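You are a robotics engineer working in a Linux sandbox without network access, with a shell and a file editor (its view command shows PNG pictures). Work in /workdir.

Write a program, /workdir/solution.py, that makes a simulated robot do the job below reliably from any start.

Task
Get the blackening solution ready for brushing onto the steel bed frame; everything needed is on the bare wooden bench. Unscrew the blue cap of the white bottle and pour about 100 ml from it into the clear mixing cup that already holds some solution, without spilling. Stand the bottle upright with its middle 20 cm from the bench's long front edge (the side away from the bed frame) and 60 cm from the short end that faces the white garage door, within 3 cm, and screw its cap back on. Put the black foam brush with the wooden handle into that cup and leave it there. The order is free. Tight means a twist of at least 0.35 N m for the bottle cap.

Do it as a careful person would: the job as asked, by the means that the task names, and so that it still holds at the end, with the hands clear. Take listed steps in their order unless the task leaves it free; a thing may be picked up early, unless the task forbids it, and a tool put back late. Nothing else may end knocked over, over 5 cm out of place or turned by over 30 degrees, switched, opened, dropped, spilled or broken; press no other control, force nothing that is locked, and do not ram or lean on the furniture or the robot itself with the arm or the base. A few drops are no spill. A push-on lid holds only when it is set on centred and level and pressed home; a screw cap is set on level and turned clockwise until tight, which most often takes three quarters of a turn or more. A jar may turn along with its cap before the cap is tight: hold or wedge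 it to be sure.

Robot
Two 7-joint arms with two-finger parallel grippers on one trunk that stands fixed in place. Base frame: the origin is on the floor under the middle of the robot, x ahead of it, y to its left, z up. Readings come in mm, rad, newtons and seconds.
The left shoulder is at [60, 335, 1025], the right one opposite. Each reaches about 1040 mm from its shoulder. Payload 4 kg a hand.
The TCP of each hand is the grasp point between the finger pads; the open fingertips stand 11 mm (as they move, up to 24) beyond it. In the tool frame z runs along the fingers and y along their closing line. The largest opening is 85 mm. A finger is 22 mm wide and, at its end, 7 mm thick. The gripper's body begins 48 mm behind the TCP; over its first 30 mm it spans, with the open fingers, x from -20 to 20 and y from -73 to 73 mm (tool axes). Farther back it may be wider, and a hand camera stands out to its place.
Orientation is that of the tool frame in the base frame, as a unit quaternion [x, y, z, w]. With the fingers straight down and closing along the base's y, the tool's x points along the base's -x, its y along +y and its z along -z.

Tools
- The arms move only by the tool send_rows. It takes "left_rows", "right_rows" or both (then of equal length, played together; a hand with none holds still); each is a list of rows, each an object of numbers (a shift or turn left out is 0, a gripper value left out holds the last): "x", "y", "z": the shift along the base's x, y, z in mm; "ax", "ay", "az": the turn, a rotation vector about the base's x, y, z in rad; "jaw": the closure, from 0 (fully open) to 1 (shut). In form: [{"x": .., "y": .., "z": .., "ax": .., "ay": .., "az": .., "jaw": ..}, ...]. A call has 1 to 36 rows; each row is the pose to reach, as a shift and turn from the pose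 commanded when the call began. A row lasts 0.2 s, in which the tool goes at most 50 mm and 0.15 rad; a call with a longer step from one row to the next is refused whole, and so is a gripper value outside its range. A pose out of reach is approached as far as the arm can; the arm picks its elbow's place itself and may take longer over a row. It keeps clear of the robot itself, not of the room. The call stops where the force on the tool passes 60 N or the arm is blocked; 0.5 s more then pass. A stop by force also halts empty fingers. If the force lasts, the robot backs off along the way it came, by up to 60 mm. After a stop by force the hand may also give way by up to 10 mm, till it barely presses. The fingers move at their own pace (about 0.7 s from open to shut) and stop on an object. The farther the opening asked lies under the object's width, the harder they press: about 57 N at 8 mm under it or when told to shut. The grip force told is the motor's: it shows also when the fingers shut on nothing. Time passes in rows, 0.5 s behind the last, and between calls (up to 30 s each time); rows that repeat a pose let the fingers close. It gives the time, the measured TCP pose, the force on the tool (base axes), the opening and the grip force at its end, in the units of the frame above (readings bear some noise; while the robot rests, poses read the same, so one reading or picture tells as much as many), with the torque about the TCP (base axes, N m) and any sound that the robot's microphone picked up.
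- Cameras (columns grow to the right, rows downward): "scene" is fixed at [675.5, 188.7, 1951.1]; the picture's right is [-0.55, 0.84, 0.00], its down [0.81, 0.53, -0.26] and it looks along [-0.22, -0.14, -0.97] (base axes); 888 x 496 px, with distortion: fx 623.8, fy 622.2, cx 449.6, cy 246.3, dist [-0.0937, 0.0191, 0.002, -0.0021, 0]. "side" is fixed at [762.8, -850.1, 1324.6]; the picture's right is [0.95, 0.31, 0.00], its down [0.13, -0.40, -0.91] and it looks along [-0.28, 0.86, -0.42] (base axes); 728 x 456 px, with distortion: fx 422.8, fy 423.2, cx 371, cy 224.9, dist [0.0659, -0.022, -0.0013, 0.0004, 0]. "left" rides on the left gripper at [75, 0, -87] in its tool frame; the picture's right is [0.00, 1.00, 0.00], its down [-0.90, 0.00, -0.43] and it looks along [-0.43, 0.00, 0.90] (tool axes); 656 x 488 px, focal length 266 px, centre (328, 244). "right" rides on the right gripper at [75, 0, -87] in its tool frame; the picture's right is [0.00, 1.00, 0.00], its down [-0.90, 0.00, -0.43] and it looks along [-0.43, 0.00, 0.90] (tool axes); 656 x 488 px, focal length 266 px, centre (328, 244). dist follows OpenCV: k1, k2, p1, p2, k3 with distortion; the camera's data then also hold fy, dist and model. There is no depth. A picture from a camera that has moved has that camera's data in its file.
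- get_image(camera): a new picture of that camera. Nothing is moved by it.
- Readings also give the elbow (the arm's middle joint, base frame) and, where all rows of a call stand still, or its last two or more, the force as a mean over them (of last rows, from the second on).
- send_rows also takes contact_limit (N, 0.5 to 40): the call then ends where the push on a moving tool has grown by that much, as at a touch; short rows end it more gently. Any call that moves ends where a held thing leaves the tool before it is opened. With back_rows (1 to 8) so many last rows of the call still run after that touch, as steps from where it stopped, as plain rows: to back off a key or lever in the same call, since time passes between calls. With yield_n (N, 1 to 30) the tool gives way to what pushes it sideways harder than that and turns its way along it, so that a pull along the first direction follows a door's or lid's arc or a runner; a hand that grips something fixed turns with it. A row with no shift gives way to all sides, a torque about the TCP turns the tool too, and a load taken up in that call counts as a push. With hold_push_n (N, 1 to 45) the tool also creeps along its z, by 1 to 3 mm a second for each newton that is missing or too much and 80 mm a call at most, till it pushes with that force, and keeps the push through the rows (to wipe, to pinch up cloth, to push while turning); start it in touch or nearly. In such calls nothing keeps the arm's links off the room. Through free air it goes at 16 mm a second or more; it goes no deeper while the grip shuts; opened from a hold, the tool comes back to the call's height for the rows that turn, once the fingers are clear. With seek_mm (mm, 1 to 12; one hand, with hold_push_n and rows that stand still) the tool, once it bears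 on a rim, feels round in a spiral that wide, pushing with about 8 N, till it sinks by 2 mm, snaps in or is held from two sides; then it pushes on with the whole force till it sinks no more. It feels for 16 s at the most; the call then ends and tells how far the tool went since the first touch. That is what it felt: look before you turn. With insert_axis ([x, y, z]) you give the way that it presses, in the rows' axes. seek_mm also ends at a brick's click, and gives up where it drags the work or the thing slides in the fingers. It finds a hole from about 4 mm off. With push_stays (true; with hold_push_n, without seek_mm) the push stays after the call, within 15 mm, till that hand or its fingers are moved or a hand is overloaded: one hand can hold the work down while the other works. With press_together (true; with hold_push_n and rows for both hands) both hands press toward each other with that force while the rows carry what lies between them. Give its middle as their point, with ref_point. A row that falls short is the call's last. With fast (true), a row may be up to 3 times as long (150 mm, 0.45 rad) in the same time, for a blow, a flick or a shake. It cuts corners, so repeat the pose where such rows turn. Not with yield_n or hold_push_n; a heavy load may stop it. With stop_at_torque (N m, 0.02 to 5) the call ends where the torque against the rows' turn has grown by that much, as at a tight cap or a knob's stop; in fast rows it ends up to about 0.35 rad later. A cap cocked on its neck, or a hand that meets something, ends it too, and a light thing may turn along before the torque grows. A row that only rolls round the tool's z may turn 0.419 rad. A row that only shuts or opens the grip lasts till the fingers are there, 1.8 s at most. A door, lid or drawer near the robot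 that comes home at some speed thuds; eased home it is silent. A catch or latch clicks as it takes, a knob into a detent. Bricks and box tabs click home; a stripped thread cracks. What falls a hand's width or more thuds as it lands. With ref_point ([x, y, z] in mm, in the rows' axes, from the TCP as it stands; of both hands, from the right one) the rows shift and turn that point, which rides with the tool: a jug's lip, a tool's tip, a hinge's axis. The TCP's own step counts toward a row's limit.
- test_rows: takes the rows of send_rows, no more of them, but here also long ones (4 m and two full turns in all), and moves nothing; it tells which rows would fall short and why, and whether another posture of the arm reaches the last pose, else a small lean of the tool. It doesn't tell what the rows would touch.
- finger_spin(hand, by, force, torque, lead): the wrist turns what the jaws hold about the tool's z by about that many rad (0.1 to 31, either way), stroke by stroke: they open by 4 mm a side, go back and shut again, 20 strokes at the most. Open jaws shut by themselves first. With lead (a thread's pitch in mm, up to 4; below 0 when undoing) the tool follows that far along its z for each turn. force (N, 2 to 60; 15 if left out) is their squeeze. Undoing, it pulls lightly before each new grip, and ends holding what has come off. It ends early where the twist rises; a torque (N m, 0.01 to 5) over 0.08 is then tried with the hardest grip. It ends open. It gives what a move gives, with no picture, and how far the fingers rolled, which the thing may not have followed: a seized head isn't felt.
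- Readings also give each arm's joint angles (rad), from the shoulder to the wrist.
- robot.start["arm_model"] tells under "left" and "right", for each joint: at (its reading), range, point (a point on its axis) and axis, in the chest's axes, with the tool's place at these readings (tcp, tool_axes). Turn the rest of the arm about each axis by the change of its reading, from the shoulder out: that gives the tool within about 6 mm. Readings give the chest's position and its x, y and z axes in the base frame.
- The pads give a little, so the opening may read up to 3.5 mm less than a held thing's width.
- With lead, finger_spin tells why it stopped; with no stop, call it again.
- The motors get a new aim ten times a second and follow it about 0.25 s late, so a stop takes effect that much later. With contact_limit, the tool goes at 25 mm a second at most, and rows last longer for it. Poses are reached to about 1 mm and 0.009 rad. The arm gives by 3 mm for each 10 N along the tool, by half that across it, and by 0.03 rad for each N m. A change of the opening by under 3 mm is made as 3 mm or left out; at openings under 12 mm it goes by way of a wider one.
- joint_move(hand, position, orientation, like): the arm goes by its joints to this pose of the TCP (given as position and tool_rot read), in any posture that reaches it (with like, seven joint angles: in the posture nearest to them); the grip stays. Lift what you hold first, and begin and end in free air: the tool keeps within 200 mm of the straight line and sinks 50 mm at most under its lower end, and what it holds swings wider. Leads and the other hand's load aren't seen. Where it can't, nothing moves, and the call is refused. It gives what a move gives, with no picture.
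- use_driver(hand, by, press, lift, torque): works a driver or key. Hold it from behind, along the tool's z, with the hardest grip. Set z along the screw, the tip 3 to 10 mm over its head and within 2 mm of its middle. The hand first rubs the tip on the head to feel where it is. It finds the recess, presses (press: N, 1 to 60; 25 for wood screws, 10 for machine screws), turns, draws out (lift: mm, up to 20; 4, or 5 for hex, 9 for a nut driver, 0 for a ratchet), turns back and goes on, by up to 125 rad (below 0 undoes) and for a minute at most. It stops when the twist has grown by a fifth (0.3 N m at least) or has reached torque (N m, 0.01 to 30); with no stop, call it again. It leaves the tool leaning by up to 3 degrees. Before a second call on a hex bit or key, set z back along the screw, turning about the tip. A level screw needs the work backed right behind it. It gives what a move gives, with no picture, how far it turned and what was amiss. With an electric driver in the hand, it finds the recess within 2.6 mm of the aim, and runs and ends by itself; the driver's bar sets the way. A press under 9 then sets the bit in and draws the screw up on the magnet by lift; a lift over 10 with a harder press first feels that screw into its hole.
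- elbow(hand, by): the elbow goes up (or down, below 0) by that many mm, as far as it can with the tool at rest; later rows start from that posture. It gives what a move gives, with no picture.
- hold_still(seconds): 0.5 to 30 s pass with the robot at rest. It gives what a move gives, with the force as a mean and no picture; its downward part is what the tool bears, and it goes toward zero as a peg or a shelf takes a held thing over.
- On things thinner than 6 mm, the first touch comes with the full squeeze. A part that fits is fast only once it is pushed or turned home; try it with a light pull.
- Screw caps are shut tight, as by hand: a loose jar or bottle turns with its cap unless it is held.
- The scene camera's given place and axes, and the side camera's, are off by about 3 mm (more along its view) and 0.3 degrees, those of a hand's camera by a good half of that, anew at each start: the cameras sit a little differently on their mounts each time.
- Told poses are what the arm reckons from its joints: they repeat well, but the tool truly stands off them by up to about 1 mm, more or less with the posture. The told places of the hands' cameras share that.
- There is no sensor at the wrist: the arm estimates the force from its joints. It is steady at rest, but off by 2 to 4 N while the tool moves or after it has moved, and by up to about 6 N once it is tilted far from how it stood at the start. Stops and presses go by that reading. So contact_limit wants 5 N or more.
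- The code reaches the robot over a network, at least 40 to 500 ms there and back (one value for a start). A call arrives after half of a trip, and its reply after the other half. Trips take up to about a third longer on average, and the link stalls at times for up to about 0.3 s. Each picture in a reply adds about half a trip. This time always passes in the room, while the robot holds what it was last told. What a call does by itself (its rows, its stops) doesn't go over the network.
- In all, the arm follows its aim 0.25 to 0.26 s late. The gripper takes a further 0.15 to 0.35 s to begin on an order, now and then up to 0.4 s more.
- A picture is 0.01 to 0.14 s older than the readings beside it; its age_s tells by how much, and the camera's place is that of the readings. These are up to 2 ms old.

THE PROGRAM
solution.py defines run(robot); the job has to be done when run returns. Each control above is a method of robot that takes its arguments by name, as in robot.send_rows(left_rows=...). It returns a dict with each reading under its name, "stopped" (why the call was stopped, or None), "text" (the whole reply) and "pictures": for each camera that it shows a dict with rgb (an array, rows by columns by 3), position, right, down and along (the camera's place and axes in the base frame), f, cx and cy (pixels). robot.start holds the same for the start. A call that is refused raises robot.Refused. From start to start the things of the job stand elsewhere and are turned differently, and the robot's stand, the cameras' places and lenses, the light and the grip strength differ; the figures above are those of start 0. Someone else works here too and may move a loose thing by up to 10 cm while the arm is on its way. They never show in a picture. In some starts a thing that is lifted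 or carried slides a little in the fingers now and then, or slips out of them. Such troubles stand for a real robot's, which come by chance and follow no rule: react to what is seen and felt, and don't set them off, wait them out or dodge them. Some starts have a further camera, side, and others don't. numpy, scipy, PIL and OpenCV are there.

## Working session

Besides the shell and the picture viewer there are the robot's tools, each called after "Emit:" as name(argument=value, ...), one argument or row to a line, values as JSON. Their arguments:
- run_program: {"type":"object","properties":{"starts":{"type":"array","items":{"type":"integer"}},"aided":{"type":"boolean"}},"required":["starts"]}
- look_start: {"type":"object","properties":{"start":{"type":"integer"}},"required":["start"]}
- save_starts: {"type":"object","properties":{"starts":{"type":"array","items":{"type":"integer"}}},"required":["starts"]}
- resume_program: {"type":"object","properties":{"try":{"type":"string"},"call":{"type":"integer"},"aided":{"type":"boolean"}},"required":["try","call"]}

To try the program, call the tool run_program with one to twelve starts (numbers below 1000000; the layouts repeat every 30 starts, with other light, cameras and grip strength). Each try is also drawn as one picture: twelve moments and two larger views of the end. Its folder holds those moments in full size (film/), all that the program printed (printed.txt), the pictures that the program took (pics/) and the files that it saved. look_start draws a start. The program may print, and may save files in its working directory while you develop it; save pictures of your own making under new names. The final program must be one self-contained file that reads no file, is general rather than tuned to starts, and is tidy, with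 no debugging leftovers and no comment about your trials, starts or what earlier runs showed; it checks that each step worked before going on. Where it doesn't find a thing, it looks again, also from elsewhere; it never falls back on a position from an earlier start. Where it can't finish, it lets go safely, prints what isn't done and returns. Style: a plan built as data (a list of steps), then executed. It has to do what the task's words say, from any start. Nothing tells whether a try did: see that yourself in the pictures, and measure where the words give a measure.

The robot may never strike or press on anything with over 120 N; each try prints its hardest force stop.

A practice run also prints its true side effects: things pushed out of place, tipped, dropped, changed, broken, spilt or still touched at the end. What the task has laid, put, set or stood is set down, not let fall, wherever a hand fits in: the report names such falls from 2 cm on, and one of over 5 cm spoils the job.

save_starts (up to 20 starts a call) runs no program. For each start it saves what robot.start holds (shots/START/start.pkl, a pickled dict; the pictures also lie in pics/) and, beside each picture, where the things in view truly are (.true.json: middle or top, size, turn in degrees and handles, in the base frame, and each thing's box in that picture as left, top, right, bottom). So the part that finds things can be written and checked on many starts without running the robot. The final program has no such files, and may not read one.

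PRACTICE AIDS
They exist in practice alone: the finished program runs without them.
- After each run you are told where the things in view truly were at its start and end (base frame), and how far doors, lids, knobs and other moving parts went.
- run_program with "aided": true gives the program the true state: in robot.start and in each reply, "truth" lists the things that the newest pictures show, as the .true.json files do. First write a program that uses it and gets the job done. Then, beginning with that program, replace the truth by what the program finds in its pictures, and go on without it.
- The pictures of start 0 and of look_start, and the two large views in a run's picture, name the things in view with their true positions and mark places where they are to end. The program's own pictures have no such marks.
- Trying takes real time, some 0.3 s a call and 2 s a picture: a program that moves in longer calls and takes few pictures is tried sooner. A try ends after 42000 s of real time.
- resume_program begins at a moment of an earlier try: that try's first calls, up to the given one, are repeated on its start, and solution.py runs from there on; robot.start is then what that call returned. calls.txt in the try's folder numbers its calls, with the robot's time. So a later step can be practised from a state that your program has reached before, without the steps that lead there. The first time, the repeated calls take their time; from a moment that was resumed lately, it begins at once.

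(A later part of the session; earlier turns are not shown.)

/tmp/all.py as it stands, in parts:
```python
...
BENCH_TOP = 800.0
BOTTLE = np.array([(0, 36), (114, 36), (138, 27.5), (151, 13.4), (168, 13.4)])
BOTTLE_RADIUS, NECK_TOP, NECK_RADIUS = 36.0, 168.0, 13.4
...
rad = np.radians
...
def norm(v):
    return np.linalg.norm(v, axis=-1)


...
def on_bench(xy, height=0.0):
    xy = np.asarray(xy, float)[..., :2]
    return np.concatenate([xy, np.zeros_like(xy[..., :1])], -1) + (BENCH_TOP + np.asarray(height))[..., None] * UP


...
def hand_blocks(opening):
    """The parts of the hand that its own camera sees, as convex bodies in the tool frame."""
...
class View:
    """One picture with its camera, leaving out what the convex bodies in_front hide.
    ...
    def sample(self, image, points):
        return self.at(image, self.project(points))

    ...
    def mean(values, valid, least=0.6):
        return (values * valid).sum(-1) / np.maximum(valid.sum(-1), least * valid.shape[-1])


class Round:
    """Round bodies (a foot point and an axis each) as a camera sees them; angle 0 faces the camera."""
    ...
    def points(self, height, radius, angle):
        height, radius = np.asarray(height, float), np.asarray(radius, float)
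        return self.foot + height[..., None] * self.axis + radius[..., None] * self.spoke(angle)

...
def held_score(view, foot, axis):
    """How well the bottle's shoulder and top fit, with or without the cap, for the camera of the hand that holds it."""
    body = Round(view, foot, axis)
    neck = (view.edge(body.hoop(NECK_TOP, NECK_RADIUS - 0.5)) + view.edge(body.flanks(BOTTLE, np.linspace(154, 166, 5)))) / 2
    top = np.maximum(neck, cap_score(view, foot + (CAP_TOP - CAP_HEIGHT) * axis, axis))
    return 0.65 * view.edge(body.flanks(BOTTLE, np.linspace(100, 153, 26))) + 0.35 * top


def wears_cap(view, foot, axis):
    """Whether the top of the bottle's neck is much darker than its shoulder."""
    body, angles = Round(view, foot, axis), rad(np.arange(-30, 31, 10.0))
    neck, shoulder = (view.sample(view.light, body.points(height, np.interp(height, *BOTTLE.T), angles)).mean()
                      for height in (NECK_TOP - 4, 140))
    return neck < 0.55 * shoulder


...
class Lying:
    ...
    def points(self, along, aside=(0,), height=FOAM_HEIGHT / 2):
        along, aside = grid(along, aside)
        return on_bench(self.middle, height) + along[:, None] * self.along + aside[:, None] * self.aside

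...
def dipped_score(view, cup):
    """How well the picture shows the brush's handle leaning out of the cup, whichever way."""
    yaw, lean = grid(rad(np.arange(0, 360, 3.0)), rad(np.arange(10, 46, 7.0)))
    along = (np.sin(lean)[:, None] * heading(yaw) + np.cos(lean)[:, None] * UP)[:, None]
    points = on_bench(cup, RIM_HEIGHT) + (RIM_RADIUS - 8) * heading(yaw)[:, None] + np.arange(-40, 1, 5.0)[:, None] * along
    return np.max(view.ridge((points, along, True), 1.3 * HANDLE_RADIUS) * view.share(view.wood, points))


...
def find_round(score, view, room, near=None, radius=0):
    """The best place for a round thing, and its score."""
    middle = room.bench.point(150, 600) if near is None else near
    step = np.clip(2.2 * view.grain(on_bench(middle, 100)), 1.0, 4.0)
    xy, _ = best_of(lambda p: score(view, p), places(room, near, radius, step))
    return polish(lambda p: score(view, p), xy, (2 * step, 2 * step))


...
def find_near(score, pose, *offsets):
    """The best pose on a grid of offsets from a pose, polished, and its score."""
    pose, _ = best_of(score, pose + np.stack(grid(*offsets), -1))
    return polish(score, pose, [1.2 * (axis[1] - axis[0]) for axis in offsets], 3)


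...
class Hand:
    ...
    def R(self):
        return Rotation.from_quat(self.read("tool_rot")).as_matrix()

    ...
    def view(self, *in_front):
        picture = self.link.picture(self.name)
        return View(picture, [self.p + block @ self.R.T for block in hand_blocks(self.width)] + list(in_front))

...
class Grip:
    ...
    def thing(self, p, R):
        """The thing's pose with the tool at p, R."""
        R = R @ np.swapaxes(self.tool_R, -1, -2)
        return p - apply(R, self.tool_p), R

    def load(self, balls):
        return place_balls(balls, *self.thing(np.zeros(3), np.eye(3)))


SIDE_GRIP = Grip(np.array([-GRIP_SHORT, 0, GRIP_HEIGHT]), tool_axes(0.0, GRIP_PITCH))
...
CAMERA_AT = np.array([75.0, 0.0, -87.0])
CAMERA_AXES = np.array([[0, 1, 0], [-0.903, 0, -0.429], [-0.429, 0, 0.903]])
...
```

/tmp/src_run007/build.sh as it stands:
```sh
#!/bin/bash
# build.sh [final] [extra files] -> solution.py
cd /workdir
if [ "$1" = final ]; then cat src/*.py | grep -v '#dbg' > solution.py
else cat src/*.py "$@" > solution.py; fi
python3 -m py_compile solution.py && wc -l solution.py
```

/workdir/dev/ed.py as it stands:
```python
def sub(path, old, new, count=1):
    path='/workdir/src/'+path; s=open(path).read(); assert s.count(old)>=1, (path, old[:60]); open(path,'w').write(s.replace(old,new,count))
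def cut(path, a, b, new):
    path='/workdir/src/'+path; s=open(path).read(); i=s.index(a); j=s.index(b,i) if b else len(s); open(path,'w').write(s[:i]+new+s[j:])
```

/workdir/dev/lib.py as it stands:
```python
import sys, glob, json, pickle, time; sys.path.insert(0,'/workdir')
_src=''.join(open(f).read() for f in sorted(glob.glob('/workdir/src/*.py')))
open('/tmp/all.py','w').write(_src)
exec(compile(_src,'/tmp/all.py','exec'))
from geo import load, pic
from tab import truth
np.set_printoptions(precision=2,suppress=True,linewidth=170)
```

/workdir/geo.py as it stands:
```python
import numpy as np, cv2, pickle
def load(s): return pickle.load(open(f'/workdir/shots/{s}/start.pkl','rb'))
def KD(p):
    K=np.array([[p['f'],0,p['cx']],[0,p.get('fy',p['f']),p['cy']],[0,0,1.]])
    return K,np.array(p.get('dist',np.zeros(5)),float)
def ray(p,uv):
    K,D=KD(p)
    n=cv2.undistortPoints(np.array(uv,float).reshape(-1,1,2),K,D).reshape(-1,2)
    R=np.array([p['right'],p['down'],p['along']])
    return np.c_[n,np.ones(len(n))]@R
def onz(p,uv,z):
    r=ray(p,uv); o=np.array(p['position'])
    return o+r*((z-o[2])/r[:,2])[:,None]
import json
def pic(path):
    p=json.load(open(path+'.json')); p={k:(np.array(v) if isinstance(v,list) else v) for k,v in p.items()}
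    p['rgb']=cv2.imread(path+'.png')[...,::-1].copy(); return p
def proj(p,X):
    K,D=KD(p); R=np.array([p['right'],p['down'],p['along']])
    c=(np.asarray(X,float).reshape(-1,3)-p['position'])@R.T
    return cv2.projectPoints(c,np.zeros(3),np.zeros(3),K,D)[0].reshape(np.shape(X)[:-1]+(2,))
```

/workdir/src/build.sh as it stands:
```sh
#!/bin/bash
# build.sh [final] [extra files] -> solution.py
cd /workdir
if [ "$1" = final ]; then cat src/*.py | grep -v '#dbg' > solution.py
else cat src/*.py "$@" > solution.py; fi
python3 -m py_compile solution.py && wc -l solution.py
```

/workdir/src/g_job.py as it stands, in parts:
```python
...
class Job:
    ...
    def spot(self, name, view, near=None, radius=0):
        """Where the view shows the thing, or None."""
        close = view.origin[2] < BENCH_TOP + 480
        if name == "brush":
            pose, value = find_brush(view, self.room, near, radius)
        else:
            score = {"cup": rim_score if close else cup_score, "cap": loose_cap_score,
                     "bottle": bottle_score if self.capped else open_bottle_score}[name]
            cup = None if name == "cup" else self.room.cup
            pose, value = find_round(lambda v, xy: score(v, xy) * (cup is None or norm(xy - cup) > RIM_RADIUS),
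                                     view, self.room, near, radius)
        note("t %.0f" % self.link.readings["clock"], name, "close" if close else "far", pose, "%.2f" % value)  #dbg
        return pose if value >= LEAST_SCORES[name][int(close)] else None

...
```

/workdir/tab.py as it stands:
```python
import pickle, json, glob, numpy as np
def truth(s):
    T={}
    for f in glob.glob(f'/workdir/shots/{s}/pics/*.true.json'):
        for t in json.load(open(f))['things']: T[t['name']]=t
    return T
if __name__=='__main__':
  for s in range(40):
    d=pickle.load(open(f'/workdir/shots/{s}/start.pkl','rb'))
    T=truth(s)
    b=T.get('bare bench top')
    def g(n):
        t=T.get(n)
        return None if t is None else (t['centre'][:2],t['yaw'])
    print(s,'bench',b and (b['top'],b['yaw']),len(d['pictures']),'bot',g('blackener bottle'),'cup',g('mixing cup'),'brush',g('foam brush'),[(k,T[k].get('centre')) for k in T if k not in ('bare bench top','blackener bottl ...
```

```bash
cd /workdir/dev && cat > h4.py <<'EOF'
from lib import *
def tool_of(p):
    A=np.array([p['right'],p['down'],p['along']]); R=Rotation.from_matrix(A.T@CAMERA_AXES).as_matrix()
    return np.array(p['position'])-R@CAMERA_AT,R
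if __name__=='__main__':
  for s in map(int,sys.argv[1:]):
    for f in sorted(glob.glob(f'/workdir/runs/007_start{s}/pics/*_left.json')):
        p=pic(f[:-5]); tp,R=tool_of(p)
        v=View(p,[tp+b@R.T for b in hand_blocks(68.5)])
        if abs(tp[2]-1155)<30 or tp[2]>1165: continue
        capped=v.blue[60:130,290:366].mean()>0.3
        foot,axes=SIDE_GRIP.thing(tp,R); t=time.time()
        shift, value = find_near(lambda s: held_score(v, foot + s @ axes.T, axes[:, 2]), np.zeros(3), np.arange(-16, 17, 2.0), np.arange(-3, 4, 1.0), np.arange(-34, 11, 1.0))
        if value<0.4: continue
        body, angles = Round(v, foot+axes@shift, axes[:,2]), rad(np.arange(-30, 31, 10.0))
        neck, shoulder = (v.sample(v.light, body.points(h, np.interp(h, *BOTTLE.T), angles)).mean() for h in (NECK_TOP - 4, 140))
        print(s,f[-13:-10],'cap' if capped else '   ','z %.0f'%tp[2],shift,'%.2f'%value,wears_cap(v,foot+axes@shift,axes[:,2]),'%.2f'%(neck/shoulder),'%.1fs'%(time.time()-t))
EOF
python3 - <<'EOF'
import pickle
for s in range(40):
    d=pickle.load(open(f'/workdir/shots/{s}/start.pkl','rb')); p=d['pictures']
    print(s, 'side' in p and p['side']['position'], type(p['scene']['position']).__name__, end=' | ')
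EOF
echo; (python3 h4.py 0 1 2 3 4 5 > /tmp/a.txt 2>&1 & python3 h4.py 6 7 8 9 10 11 > /tmp/b.txt 2>&1; wait; cat /tmp/a.txt /tmp/b.txt | cut -c1-100 | awk 'NR%2==0' | head -120)
```

```text
0 [ 762.8 -850.1 1324.6] ndarray | 1 [1055.2 -623.7 1366.4] ndarray | 2 [-169.6  820.4 1351.4] ndarray | 3 [ 714.6 -890.5 1192.5] ndarray | 4 [1278.8 -682.3 1436. ] ndarray | 5 [1098.6 -788.3 1236.6] ndarray | 6 [ 1150.9 -1147.7  1375.5] ndarray | 7 [  966.6 -1136.6  1491.8] ndarray | 8 [1200.9 -642.5 1382.2] ndarray | 9 [ 903.6  571.8 1250.4] ndarray | 10 [  11.7 -638.7 1256.3] ndarray | 11 [ 694.7 -887.7 1432.5] ndarray | 12 [ 637.  -810.9 1431.8] ndarray | 13 [ 764.9  682.2 1324.6] ndarray | 14 [  713.5 -1047.2  1177. ] ndarray | 15 [ 925.   866.4 1173.3] ndarray | 16 [ 590.1  821.7 1253.2] ndarray | 17 [1357.3 -123.3 1386.9] ndarray | 18 [ 768.8 -758.1 1338.1] ndarray | 19 [ 930.1  472.6 1397.4] ndarray | 20 [ 117.6 1205.4 1360.2] ndarray | 21 [ 108.4  710.4 1393.2] ndarray | 22 [ 884.4 -815.6 1343.9] ndarray | 23 [1083.5 -396.5 1326.8] ndarray | 24 [1175.6 -615.6 1337.5] ndarray | 25 [1113.4 -671.3 1307.5] ndarray | 26 [1135.8 -554.8 1345. ] ndarray | 27 [ 890.4  875.3 1285.7] ndarray | 28 [1127.7 -679.9 1361.3] ndarray | 29 [ 809.1  812.6 1316.3] ndarray | 30 [ 1161.7 -1004.6  1495.1] ndarray | 31 [1240.2 -882.4 1518.2] ndarray | 32 [ 121.2 -809.3 1365.2] ndarray | 33 [1080.8 -733.3 1233. ] ndarray | 34 [ 756.1  864.2 1424.9] ndarray | 35 [ 129.1  676.8 1271.2] ndarray | 36 [  13.   793.1 1261.3] ndarray | 37 [ 914.5  651.4 1284. ] ndarray | 38 [ 627.   933.6 1331.9] ndarray | 39 [1175.3 -794.9 1299. ] ndarray | 
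0 019 cap z 884 [1.2  2.   2.22] 0.68 True 0.17 0.2s
0 076     z 967 [1.76 1.9  2.4 ] 0.55 False 0.97 0.2s
0 082     z 969 [2.04 1.82 2.38] 0.55 False 0.96 0.2s
0 092     z 970 [1.24 1.82 2.4 ] 0.60 False 0.96 0.2s
0 103     z 1031 [-2.52  1.82 -1.96] 0.61 False 0.78 0.2s
0 119     z 883 [0.16 2.18 2.5 ] 0.61 False 0.70 0.2s
0 127 cap z 883 [0.28 2.22 2.22] 0.62 True 0.19 0.2s
0 138     z 883 [  8.08   3.7  -23.56] 0.41 True 0.48 0.2s
1 013 cap z 884 [16.8   2.    6.22] 0.46 True 0.20 0.2s
1 021 cap z 901 [1.64 0.68 3.4 ] 0.73 True 0.18 0.2s
1 029 cap z 884 [0.8  0.22 2.22] 0.71 True 0.17 0.2s
1 087     z 968 [0.48 0.08 1.86] 0.67 False 0.99 0.2s
1 095     z 969 [0.6  0.1  1.78] 0.67 False 0.99 0.2s
1 103     z 1031 [1.12 0.14 1.78] 0.72 False 0.75 0.2s
1 118     z 884 [0.72 0.1  2.22] 0.65 False 0.79 0.2s
1 130     z 884 [0.2  0.18 2.18] 0.50 True 0.31 0.2s
1 140 cap z 901 [1.16 0.08 2.7 ] 0.74 True 0.17 0.2s
2 011     z 883 [ 11.16   2.92 -32.1 ] 0.41 False 1.00 0.2s
2 017 cap z 884 [ 1.08 -0.18  0.18] 0.68 True 0.19 0.2s
2 029 cap z 884 [ 1.6  -0.3  -0.22] 0.66 True 0.18 0.2s
2 053     z 1031 [-0.76 -0.22 -0.22] 0.65 False 0.77 0.2s
2 084     z 981 [-0.52 -0.3   0.28] 0.63 False 0.98 0.2s
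2 094     z 969 [-2.32 -0.58  0.5 ] 0.64 False 1.02 0.2s
2 104     z 1031 [-1.   -0.1  -0.18] 0.66 False 0.80 0.2s
2 120     z 883 [0.96 0.   0.  ] 0.59 False 0.75 0.2s
2 128 cap z 883 [ 1.16 -0.1   0.08] 0.67 True 0.19 0.2s
3 014 cap z 883 [11.68  0.38  5.3 ] 0.42 True 0.21 0.2s
3 023 cap z 901 [ 0.84 -0.4  -0.68] 0.66 True 0.18 0.2s
3 031 cap z 884 [ 2.4 -0.3  0.3] 0.64 True 0.18 0.2s
3 071     z 1032 [ 1.6 -0.4  0.1] 0.64 False 0.77 0.2s
3 089     z 1031 [ 1.8 -0.4  0.1] 0.63 False 0.78 0.2s
3 107     z 1031 [ 2.04 -0.4   0.08] 0.63 False 0.78 0.2s
3 124     z 1031 [ 1.84 -0.4   0.08] 0.63 False 0.78 0.2s
3 138     z 883 [ 2.76 -0.32  0.22] 0.66 False 0.78 0.2s
3 150 cap z 883 [ 8.8 -0.4  3.6] 0.63 True 0.22 0.2s
3 160 cap z 901 [ 3.44 -0.32  0.58] 0.75 True 0.19 0.2s
4 023 cap z 901 [ 0.36 -1.6   1.08] 0.68 True 0.19 0.2s
4 031 cap z 884 [ 1.64 -1.52  0.78] 0.66 True 0.20 0.2s
4 070     z 1031 [ 0.92 -1.5   0.6 ] 0.62 False 0.81 0.2s
4 085     z 1031 [ 0.96 -1.5   0.6 ] 0.58 False 0.82 0.2s
4 100     z 1031 [ 0.8  -1.52  0.6 ] 0.54 False 0.82 0.2s
4 115     z 1031 [ 0.96 -1.5   0.6 ] 0.56 False 0.82 0.2s
4 129     z 884 [ 1.76 -1.6   0.42] 0.57 False 0.83 0.2s
4 141 cap z 884 [ 6.04 -1.6   4.32] 0.51 True 0.24 0.2s
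4 151 cap z 902 [ 2.36 -1.68  1.  ] 0.70 True 0.21 0.2s
5 014 cap z 883 [ -5.96   1.62 -35.98] 0.43 False 0.70 0.2s
5 022 cap z 901 [ 1.56  0.22 -1.58] 0.61 True 0.19 0.2s
5 031 cap z 883 [ 2.92 -0.1  -0.56] 0.60 True 0.18 0.2s
5 065     z 1031 [ 2.   -0.1  -0.82] 0.64 False 0.82 0.2s
5 080     z 1031 [ 2.16 -0.1  -0.82] 0.64 False 0.82 0.2s
5 120     z 969 [ 1.84  0.   -0.78] 0.60 False 0.91 0.2s
5 128     z 971 [ 2.4   0.1  -0.86] 0.54 False 0.95 0.2s
5 136     z 1032 [ 1.72  0.08 -0.82] 0.62 False 0.82 0.2s
5 150     z 884 [ 2.64  0.22 -0.82] 0.61 False 0.81 0.2s
5 161 cap z 884 [ 2.6   0.   -1.08] 0.54 True 0.20 0.2s
5 171 cap z 901 [ 3.64  0.08 -0.68] 0.66 True 0.19 0.2s
6 024 cap z 901 [ 0.64 -0.1   0.18] 0.67 True 0.18 0.2s
6 032 cap z 884 [ 2.44 -0.32 -0.6 ] 0.65 True 0.18 0.2s
6 068     z 1032 [ 1.72 -0.4  -0.78] 0.63 False 0.77 0.2s
6 086     z 1031 [ 1.72 -0.4  -0.78] 0.62 False 0.77 0.2s
6 103     z 1031 [ 1.56 -0.4  -0.78] 0.63 False 0.78 0.2s
6 120     z 1031 [ 1.56 -0.4  -0.78] 0.62 False 0.78 0.2s
6 134     z 884 [ 1.84 -0.32 -0.3 ] 0.60 False 0.78 0.2s
6 146 cap z 884 [ 1.04 -0.5  -0.68] 0.48 True 0.20 0.2s
6 156 cap z 901 [ 1.6  -0.32 -0.48] 0.68 True 0.17 0.2s
7 017 cap z 884 [-2.6  -2.   -0.22] 0.67 True 0.17 0.2s
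7 041     z 1031 [-4.   -2.08 -2.6 ] 0.59 False 0.85 0.2s
7 075     z 967 [-6.2 -2.  -6. ] 0.59 False 0.96 0.2s
7 084     z 970 [-6. -2. -6.] 0.61 False 0.97 0.2s
7 094     z 1030 [-6.76 -2.1  -5.74] 0.73 False 0.84 0.2s
7 110     z 883 [-0.8  -2.22  0.42] 0.64 False 0.83 0.2s
7 118 cap z 883 [-0.52 -2.22  0.2 ] 0.67 True 0.18 0.2s
8 017 cap z 884 [ 2.2  0.4 -0.8] 0.68 True 0.19 0.2s
8 029 cap z 883 [2.8  0.   0.18] 0.64 True 0.18 0.2s
8 054     z 1031 [-4.72  0.18 -8.22] 0.60 False 0.75 0.2s
8 072     z 1031 [-4.52  0.18 -8.32] 0.60 False 0.76 0.2s
8 090     z 1031 [-4.72  0.1  -8.5 ] 0.60 False 0.77 0.2s
8 107     z 1031 [-4.64  0.22 -8.3 ] 0.60 False 0.75 0.2s
8 125     z 1032 [-4.64  0.32 -8.58] 0.61 False 0.79 0.2s
8 141     z 883 [ 4.16  0.22 -0.22] 0.58 False 0.74 0.2s
8 149     z 884 [ 2.96  0.52 -0.4 ] 0.59 False 0.78 0.2s
8 158     z 884 [ 2.84  0.52 -0.32] 0.58 False 0.72 0.2s
8 174     z 884 [ 3.    0.52 -0.32] 0.58 False 0.71 0.2s
8 187     z 882 [-15.56   1.9   11.46] 0.43 True 0.45 0.2s
9 019 cap z 885 [-0.6   0.5   0.56] 0.68 True 0.18 0.2s
9 043     z 1031 [-0.21  0.48  0.9 ] 0.69 False 0.80 0.2s
9 058     z 1031 [-0.08  0.48  0.9 ] 0.68 False 0.80 0.2s
9 073     z 1032 [-0.4  0.4  0.9] 0.67 False 0.81 0.2s
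9 088     z 1031 [-0.12  0.48  0.82] 0.67 False 0.81 0.2s
9 103     z 1032 [0.04 0.3  0.9 ] 0.67 False 0.83 0.2s
9 119     z 883 [-0.24  0.32  2.3 ] 0.59 False 0.79 0.2s
9 127 cap z 883 [-1.4   0.32  1.7 ] 0.66 True 0.19 0.2s
10 018 cap z 884 [ 2.76 -0.52  0.7 ] 0.71 True 0.19 0.2s
10 030 cap z 882 [ 2.92 -0.3   3.06] 0.67 True 0.18 0.2s
10 054     z 1031 [ 4.   -0.68 -1.82] 0.64 False 0.77 0.2s
10 083     z 981 [ 3.84 -0.4  -1.9 ] 0.60 False 0.99 0.2s
10 092     z 969 [ 3.64 -0.6  -1.18] 0.60 False 0.99 0.2s
10 100     z 1032 [ 3.56 -0.68 -1.78] 0.64 False 0.77 0.2s
10 113     z 880 [ 5.03 -0.6   4.38] 0.59 False 0.79 0.2s
10 125 cap z 880 [ 3.6  -0.58  3.72] 0.52 True 0.21 0.2s
10 135 cap z 901 [ 5.  -0.6 -1.9] 0.66 True 0.18 0.2s
11 022 cap z 901 [1.36 0.78 0.14] 0.65 True 0.18 0.2s
11 031 cap z 884 [ 1.72  0.78 -0.42] 0.64 True 0.17 0.2s
11 088     z 975 [ 1.48  0.7  -0.62] 0.59 False 0.92 0.2s
11 096     z 969 [ 2.52  0.78 -0.06] 0.60 False 0.91 0.2s
11 104     z 1031 [2.24 0.7  0.08] 0.61 False 0.81 0.2s
11 122     z 881 [2.8 0.4 3. ] 0.66 False 0.82 0.2s
11 133 cap z 881 [8.44 0.   7.48] 0.61 True 0.22 0.2s
11 143 cap z 901 [2.16 0.08 3.18] 0.70 True 0.19 0.2s
```

```bash
cd /workdir/dev && python3 - <<'EOF'
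from ed import *
sub('g_job.py','close = view.origin[2] < BENCH_TOP + 480','close = near is not None and norm(view.origin - on_bench(near)) < 480')
EOF
cd .. && src/build.sh && cd dev && cat > d1.py <<'EOF'
from lib import *
for s in range(12):
    fs=sorted(glob.glob(f'/workdir/runs/007_start{s}/pics/*_scene.json'))
    T=truth(s); cup=np.array(T['mixing cup']['centre'][:2]); out=[]
    for f in (fs[0],fs[-1]):
        v=View(pic(f[:-5])); xy,val=find_round(cup_score,v,None,cup,20); out+=[f[-14:-11],'%.2f %.2f'%(val,dipped_score(v,xy))]
    print(s,*out)
EOF
sed -i 's/xy,val=find_round(cup_score,v,None,cup,20)/xy,val=find_round(cup_score,v,None,cup,20)/' d1.py; python3 d1.py; ls ../runs/007_start11 ../runs/007_start11/film
```

```text
1951 solution.py
0 000 0.79 -0.00 302 0.80 0.00
1 000 0.71 -0.00 297 0.72 0.00
2 000 0.72 -0.00 291 0.73 -0.00
3 000 0.69 -0.00 334 0.70 -0.00
4 000 0.67 -0.00 305 0.67 -0.00
5 000 0.71 -0.00 280 0.72 -0.00
6 000 0.75 0.00 313 0.75 0.00
7 000 0.79 -0.00 280 0.80 -0.00
8 000 0.70 0.00 376 0.70 0.00
9 000 0.78 0.12 186 0.73 0.02
10 000 0.71 -0.00 244 0.73 -0.00
11 000 0.72 0.00 184 0.71 0.01
../runs/007_start11:
calls.txt
film
film.png
pics
printed.txt
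solution.py

../runs/007_start11/film:
00_0s.png
01_12s.png
02_27s.png
03_43s.png
04_105s.png
05_128s.png
06_151s.png
07_191s.png
08_227s.png
09_312s.png
10_354s.png
11_375s.png
```

Emit:
run_program(
  starts=[0,1,7,8],
)

```text
start 0: the program ran to its end; ended at 775 s after 316 calls; force stops 0; side effects: none; picture: runs/008_start0/film.png
truly, at the start (base frame, mm): blackener bottle middle [602.0, -19.0, 884.0], turned -2.0 degrees; mixing cup middle [563.0, 337.0, 862.0], turned -122.0 degrees; bare bench top top [855.0, -115.0, 800.0], turned -90.0 degrees; foam brush middle [607.0, -312.0, 808.0], turned -143.0 degrees; bottle cap middle [602.0, -19.0, 963.0], turned -2.0 degrees
truly, at the end (base frame, mm): blackener bottle middle [654.0, -52.0, 884.0], turned -57.0 degrees; mixing cup middle [563.0, 337.0, 862.0], turned -122.0 degrees; bare bench top top [855.0, -115.0, 800.0], turned -90.0 degrees; foam brush middle [539.0, 329.0, 903.0], turned 18.0 degrees
Trying to screw the cap back on: the cap has not found the neck.
Trying to screw the cap back on: the bottle is not in the hand.
Trying to put the brush into the cup: the right hand did not get there (stopped in row 5 (right hand): the held thing left the tool; the commanded pose is now the measured one).
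Trying to put the brush into the cup: the right hand did not get there (stopped in row 4 (right hand): the held thing left the tool; the commanded pose is now the measured one).
Poured about 100 ml.

start 1: the program ran to its end; ended at 399 s after 183 calls; force stops 0; side effects: none; picture: runs/008_start1/film.png
truly, at the start (base frame, mm): blackener bottle middle [666.0, -140.0, 884.0], turned -5.0 degrees; mixing cup middle [607.0, 358.0, 862.0], turned -92.0 degrees; bare bench top top [855.0, -65.0, 800.0], turned -90.0 degrees; foam brush middle [606.0, -284.0, 808.0], turned -8.0 degrees; bottle cap middle [666.0, -140.0, 963.0], turned -5.0 degrees; levelling foot middle [817.0, -70.0, 1017.0], turned -90.0 degrees
truly, at the end (base frame, mm): blackener bottle middle [657.0, 2.0, 884.0], turned 22.0 degrees; mixing cup middle [607.0, 358.0, 862.0], turned -92.0 degrees; bare bench top top [855.0, -65.0, 800.0], turned -90.0 degrees; foam brush middle [583.0, 349.0, 903.0], turned 34.0 degrees
truly, parts that move: degreaser spray trigger turns from 0 (shut) to 20 (open) degrees: -0 at the start, -0 to -0 on the way, -0 at the end
Poured about 94 ml.

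start 7: the program ran to its end; ended at 1137 s after 418 calls; force stops 0; side effects: none; picture: runs/008_start7/film.png
truly, at the start (base frame, mm): blackener bottle middle [585.0, -82.0, 884.0], turned 21.0 degrees; mixing cup middle [554.0, 115.0, 862.0], turned -10.0 degrees; bare bench top top [905.0, -115.0, 800.0], turned -90.0 degrees; foam brush middle [692.0, -272.0, 808.0], turned -133.0 degrees; bottle cap middle [585.0, -82.0, 963.0], turned 21.0 degrees
truly, at the end (base frame, mm): blackener bottle middle [707.0, -46.0, 884.0], turned 35.0 degrees; mixing cup middle [554.0, 115.0, 862.0], turned -10.0 degrees; bare bench top top [905.0, -115.0, 800.0], turned -90.0 degrees; foam brush middle [576.0, 125.0, 904.0], turned -155.0 degrees
Trying to screw the cap back on: the cap has not gone home.
Trying to screw the cap back on: the cap has not gone home.
Trying to screw the cap back on: the cap has not gone home.
Trying to screw the cap back on: the cap has not gone home.
Trying to screw the cap back on: the cap has not gone home.
Poured about 96 ml.
Not done: screw the cap back on.

start 8: the program ran to its end; ended at 457 s after 200 calls; force stops 0; side effects: none; picture: runs/008_start8/film.png
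truly, at the start (base frame, mm): blackener bottle middle [759.0, 84.0, 884.0], turned 29.0 degrees; mixing cup middle [631.0, 342.0, 862.0], turned 82.0 degrees; bare bench top top [955.0, -115.0, 800.0], turned -90.0 degrees; foam brush middle [797.0, -263.0, 808.0], turned -116.0 degrees; bottle cap middle [759.0, 84.0, 963.0], turned 29.0 degrees
truly, at the end (base frame, mm): blackener bottle middle [754.0, -53.0, 884.0], turned -23.0 degrees; mixing cup middle [631.0, 342.0, 862.0], turned 82.0 degrees; bare bench top top [955.0, -115.0, 800.0], turned -90.0 degrees; foam brush middle [607.0, 335.0, 903.0], turned 17.0 degrees
Poured about 98 ml.
```

```bash
cd /workdir && cut -c1-230 runs/008_start7/notes.txt | head -150
```

```text
t 0 ===== find the bench and the things on it
bench [506.36 554.93] 0.00010423674373190531
t 0 cup far [555.2 122. ] 0.79
t 0 bottle far [585.26 -74.31] 0.78
t 0 brush far [ 692.41 -263.57    3.95] 0.90
t 0 ===== unscrew the cap
right travel [ 364.83 -545.01 1154.7 ] cost 0.26 0.0 0.0 1 [-0.61  0.14 -0.    1.36 -0.    1.64  2.39]
t 7 bottle far [585.32 -74.46] 0.78
left travel [465.71 -63.85 883.  ] cost 0.67 0.0 110.0 1 [ 1.29  0.67  0.    2.08 -1.32 -1.22  0.39]
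t 19 bottle close [588.72 -84.25] 0.62
t 21 bottle close [588.58 -82.87] 0.61
held [-4.16 -1.68 -0.02] 0.68 slid [0. 0. 0.] True
t 25 cup far [555.3  122.11] 0.79
t 25 brush far [ 692.41 -263.57    3.95] 0.90
work cost here 0.05 [588.07 -82.76   0.5   -0.09]
cap seen at [ -2.91  -0.92 150.69] 0.68
right travel [ 588.07  -82.76 1062.  ] cost 0.44 0.0 50.0 1 [ 0.44  0.73 -0.    0.58 -0.    1.84  0.54]
top [587.49 -84.53] 0.81 [588.07 -82.76]
top [585.07 -83.44] 0.84 [588.07 -82.76]
spin {'by': -14.0, 'torque': 1.5, 'lead': -3.0} [586.1 -83.6 988.6] 32.7 [ 0.17  0.77 -0.62  1.02  0.41  1.46  2.56] fingers rolled: -11.694 | strokes: 4 | stopped: it has come off its thread and is still held
held [-3.64 -1.5   0.32] 0.67 slid [0.53 0.   0.34] False
right travel [ 626.47 -445.06  875.  ] cost 0.37 50.0 50.0 1 [-0.2   0.73 -0.    1.17 -0.    1.24  2.4 ]
cap in hand [-3.5   1.32  7.  ] 0.50 32.7
cap laid [ 626.7 -445.5  823.9]
top [ 627.97 -445.22] 0.80 [ 626.47 -445.06]
t 106 ===== pour 100 ml into the cup
right travel [ 364.83 -545.01 1154.7 ] cost 0.20 0.0 0.0 1 [-0.61  0.14 -0.    1.36 -0.    1.64  2.39]
held [-3.6  -1.52  0.22] 0.69 slid [0.56 0.   0.24] False
t 108 cup far [555.3  122.11] 0.79
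t 108 brush far [ 692.41 -263.57    3.95] 0.90
t 108 cap far [ 625.44 -433.62] 0.86
pour plan cost 0.24 yaw -70 side 1 [  0.13   0.04   0.04   1.   -73.87 -67.4  277.49   0.45   0.41  -0.79]
held [-4.36 -1.6   0.  ] 0.69 slid [-0.2   0.    0.02] False
right travel [477.24  50.86 962.76] cost 0.54 0.0 50.0 1 [ 0.74  0.27 -0.    1.89 -0.    0.32  0.  ]
held [-4.4  -1.58 -0.08] 0.70 slid [-0.24  0.   -0.06] False
t 127 cup close [555.   112.41] 0.59
held [-4.6  -1.58  0.  ] 0.73 slid [-0.44  0.    0.02] False
t 131.8 tilt 55.8 holds 503 level 22.47 clear 0.59 cup 0.60 ml 110
t 131.8 tilt 55.8 holds 503 level 22.47 clear 0.59 cup 0.60 ml -0
t 133.9 tilt 64.1 holds 474 level 22.28 clear 0.60 cup 0.59 ml -1
t 135.2 tilt 68.7 holds 447 level 22.34 clear 0.59 cup 0.59 ml -1
t 136.6 tilt 72.0 holds 419 level 22.23 clear 0.60 cup 0.60 ml -1
t 137.7 tilt 74.4 holds 391 level 22.23 clear 0.59 cup 0.59 ml -1
t 138.9 tilt 76.5 holds 361 level 22.24 clear 0.60 cup 0.59 ml -1
t 140.0 tilt 78.4 holds 332 level 22.12 clear 0.61 cup 0.59 ml -2
t 141.2 tilt 79.8 holds 308 level 22.13 clear 0.60 cup 0.60 ml -2
t 142.3 tilt 81.8 holds 276 level 22.34 clear 0.60 cup 0.60 ml -1
t 143.5 tilt 83.2 holds 253 level 22.31 clear 0.60 cup 0.62 ml -1
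t 144.6 tilt 85.1 holds 221 level 25.30 clear 0.55 cup 0.63 ml 15
held [-3.8  -2.42 -0.08] 0.57 slid [ 0.36  0.   -0.06] False
t 146.9 tilt 85.1 holds 221 level 26.40 clear 0.50 cup 0.65 ml 20
held [-4.08 -2.32 -0.4 ] 0.59 slid [ 0.09  0.   -0.38] False
t 153.5 tilt 89.7 holds 147 level 37.01 clear 0.42 cup 0.67 ml 77
held [-4.4  -2.28 -0.72] 0.56 slid [-0.24  0.   -0.7 ] False
t 158.1 tilt 91.5 holds 118 level 43.40 clear 0.47 cup 0.67 ml 112
held [-4.   -2.08 -0.82] 0.68 slid [ 0.16  0.   -0.8 ] False
t 163.3 tilt 74.3 holds 392 level 40.61 clear 0.50 cup 0.61 ml 96
t 167.4 tilt 0.4 holds 531 level 39.65 clear 0.53 cup 0.62 ml 91
t 167 ===== screw the cap back on
held [-3.84 -1.78  0.  ] 0.70 slid [0.32 0.   0.02] False
t 167 cup far [555.95 113.1 ] 0.80
t 167 brush far [ 692.13 -273.3     3.95] 0.90
t 167 cap far [ 625.23 -443.3 ] 0.86
work cost here inf [622.76 136.3  149.63  -1.22]
right travel [ 364.83 -545.01 1154.7 ] cost 0.45 50.0 0.0 1 [-0.61  0.14 -0.    1.36 -0.    1.64  0.02]
work spot [ 601.44 -185.06   -0.     -0.87]
held [-4.04 -1.3  -0.08] 0.64 slid [ 0.13  0.   -0.06] False
set down [ 602.04 -185.45    0.66   -0.87]
held [-3.36 -1.4   0.  ] 0.63 slid [0. 0. 0.] False
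t 190 cap far [ 625.23 -443.3 ] 0.86
right travel [ 627.97 -445.22  909.  ] cost 0.20 0.0 0.0 1 [-0.2   0.75 -0.    1.19 -0.    1.2   0.55]
top [ 628.07 -447.49] 0.82 [ 627.97 -445.22]
top [ 626.71 -445.67] 0.80 [ 627.97 -445.22]
cap in hand [-1.44 -0.1   7.44] 0.57 32.7
right travel [ 601.3  -184.93 1062.  ] cost 0.75 180.0 50.0 1 [ 0.26  0.64 -0.    0.74 -0.    1.76  2.6 ]
cap in hand [-2.8   1.   12.12] 0.72 32.4
top [ 601.82 -184.42] 0.84 [ 601.3  -184.93]
cap in hand [-2.7   0.78 12.1 ] 0.72 32.4
top [ 602.08 -184.54] 0.81 [ 601.82 -184.42]
seek [ 602.3 -183.9  988.3] [ 0.3 -0.1  0.2] stopped in row 3 (right hand): it sank and bears again, or is held from two sides; the commanded pose is now the measured one 0, 1024.7] | chest axes: [[1.0, 0.0, 0.0], [0.0, 1.0, 0.0],
cap in hand [-1.92  0.6  11.84] 0.71 32.4
held [-3.48 -1.48 -0.18] 0.54 slid [-0.12  0.   -0.18] True
spin {'by': 14.0, 'torque': 0.55, 'lead': 3.0} [ 598.8 -184.5  979.4] 48.3 [ 0.31  0.63  0.1   1.18 -0.05  1.32  0.54] fingers rolled: 9.215 | strokes: 5 | stopped: the twist at the wrist rose to the torque asked for
cap seen at [ -3.48   1.66 156.41] 0.88
TROUBLE the cap has not gone home
t 291 ===== screw the cap back on
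held [-3.4 -1.4 -0.1] 0.65 slid [-0.04  0.   -0.1 ] True
t 291 cup far [555.1  112.51] 0.80
t 291 brush far [ 849.21 -543.84    1.94] 0.40
work cost here 0.00 [ 602.42 -184.07    0.21   -0.87]
right travel [ 602.42 -184.07 1062.  ] cost 0.13 50.0 50.0 1 [ 0.26  0.65 -0.    0.73 -0.    1.77  0.54]
top [ 602.95 -185.47] 0.83 [ 602.42 -184.07]
top [ 600.98 -183.93] 0.81 [ 602.42 -184.07]
spin {'by': -14.0, 'torque': 1.5, 'lead': -3.0} [ 600.5 -183.6  989.8] 32.7 [-0.    0.7  -0.55  1.12  0.34  1.4   2.57] fingers rolled: -11.694 | strokes: 4 | stopped: it has come off its thread and is still held
held [-3.   -1.5   0.18] 0.60 slid [0.36 0.   0.18] False
right travel [ 626.47 -485.06  875.  ] cost 0.37 50.0 110.0 1 [-0.27  0.72 -0.    1.   -0.    1.42  2.4 ]
cap in hand [-3.62  1.42  6.84] 0.55 32.7
cap laid [ 626.8 -485.2  824.3]
top [ 628.64 -485.36] 0.80 [ 626.47 -485.06]
t 368 cap far [ 625.34 -483.05] 0.85
right travel [ 628.64 -485.36  909.  ] cost 0.16 0.0 0.0 1 [-0.27  0.77 -0.    1.15 -0.    1.22  0.55]
top [ 628.49 -487.67] 0.82 [ 628.64 -485.36]
top [ 627.22 -485.5 ] 0.80 [ 628.64 -485.36]
cap in hand [-1.34  0.4   8.02] 0.56 32.7
right travel [ 602.29 -184.73 1062.  ] cost 0.73 110.0 50.0 1 [ 0.26  0.65 -0.    0.73 -0.    1.76  2.6 ]
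cap in hand [-3.22  0.7   9.14] 0.69 32.7
top [ 602.14 -183.73] 0.84 [ 602.29 -184.73]
cap in hand [-2.6   0.82  8.52] 0.71 32.7
top [ 601.94 -183.65] 0.85 [ 602.14 -183.73]
seek [ 601.  -183.6  984.8] [-0.7 -0.5  1.1] stopped in row 3 (right hand): it sank and bears again, or is held from two sides; the commanded pose is now the measured one 0, 1024.7] | chest axes: [[1.0, 0.0, 0.0], [0.0, 1.0, 0.0],
cap in hand [-2.42  1.    8.24] 0.69 32.7
held [-4.08 -1.22 -0.22] 0.53 slid [-0.72  0.   -0.22] True
spin {'by': 14.0, 'torque': 0.55, 'lead': 3.0} [ 599.6 -183.4  981.4] 48.9 [ 0.33  0.64  0.11  1.16 -0.04  1.34  0.53] fingers rolled: 9.215 | strokes: 5 | stopped: the twist at the wrist rose to the torque asked for
cap seen at [ -2.96   0.69 156.38] 0.87
TROUBLE the cap has not gone home
t 468 ===== screw the cap back on
held [-3.36 -1.32 -0.18] 0.65 slid [ 0.    0.   -0.18] True
t 468 cup far [555.1  112.51] 0.80
t 468 brush far [ 849.21 -543.84    1.94] 0.40
work cost here 0.00 [ 601.51 -183.83    0.12   -0.87]
right travel [ 601.51 -183.83 1062.  ] cost 0.13 50.0 50.0 1 [ 0.26  0.64 -0.    0.74 -0.    1.76  0.54]
top [ 602.27 -185.03] 0.83 [ 601.51 -183.83]
top [ 600.16 -183.73] 0.82 [ 601.51 -183.83]
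spin {'by': -14.0, 'torque': 1.5, 'lead': -3.0} [ 600.2 -183.4  988.6] 32.7 [-0.04  0.72 -0.63  1.12  0.4   1.41  2.54] fingers rolled: -11.694 | strokes: 4 | stopped: it has come off its thread and is still held
held [-2.64 -1.48  0.22] 0.60 slid [0.72 0.   0.22] False
right travel [ 626.47 -485.06  875.  ] cost 0.38 50.0 110.0 1 [-0.27  0.72 -0.    1.   -0.    1.42  2.4 ]
cap in hand [-3.6   1.26  7.02] 0.56 32.7
cap laid [ 626.5 -485.1  824.9]
top [ 627.65 -485.06] 0.80 [ 626.47 -485.06]
t 545 cap far [ 623.92 -482.53] 0.85
right travel [ 627.65 -485.06  909.  ] cost 0.16 0.0 0.0 1 [-0.27  0.77 -0.    1.15 -0.    1.22  0.55]
top [ 627.59 -487.43] 0.82 [ 627.65 -485.06]
top [ 625.88 -485.12] 0.81 [ 627.65 -485.06]
cap in hand [-1.92  0.5   7.7 ] 0.56 32.7
right travel [ 601.88 -184.5  1062.  ] cost 0.74 110.0 50.0 1 [ 0.26  0.64 -0.    0.73 -0.    1.76  2.6 ]
cap in hand [-3.62  0.32  8.54] 0.70 32.7
top [ 601.34 -183.34] 0.87 [ 601.88 -184.5 ]
cap in hand [-3.3   0.32  8.3 ] 0.67 32.7
top [ 601.38 -183.31] 0.87 [ 601.34 -183.34]
seek [ 600.5 -183.1  984.3] [ 0.4 -0.1  0.8] stopped in row 3 (right hand): it sank and bears again, or is held from two sides; the commanded pose is now the measured one 0, 1024.7] | chest axes: [[1.0, 0.0, 0.0], [0.0, 1.0, 0.0],
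cap in hand [-2.6   1.18  7.9 ] 0.67 32.7
held [-3.56 -1.22 -0.1 ] 0.53 slid [-0.2  0.  -0.1] True
spin {'by': 14.0, 'torque': 0.55, 'lead': 3.0} [ 599.1 -182.8  980.4] 49.1 [ 0.33  0.64  0.11  1.17 -0.06  1.33  0.54] fingers rolled: 9.215 | strokes: 5 | stopped: the twist at the wrist rose to the torque asked for
cap seen at [ -3.     1.25 156.42] 0.88
TROUBLE the cap has not gone home
t 644 ===== screw the cap back on
held [-3.32 -1.22  0.  ] 0.65 slid [0.04 0.   0.  ] True
t 644 cup far [555.1  112.51] 0.80
t 644 brush far [ 849.21 -543.84    1.94] 0.40
work cost here 0.00 [ 601.28 -183.18    0.31   -0.87]
```

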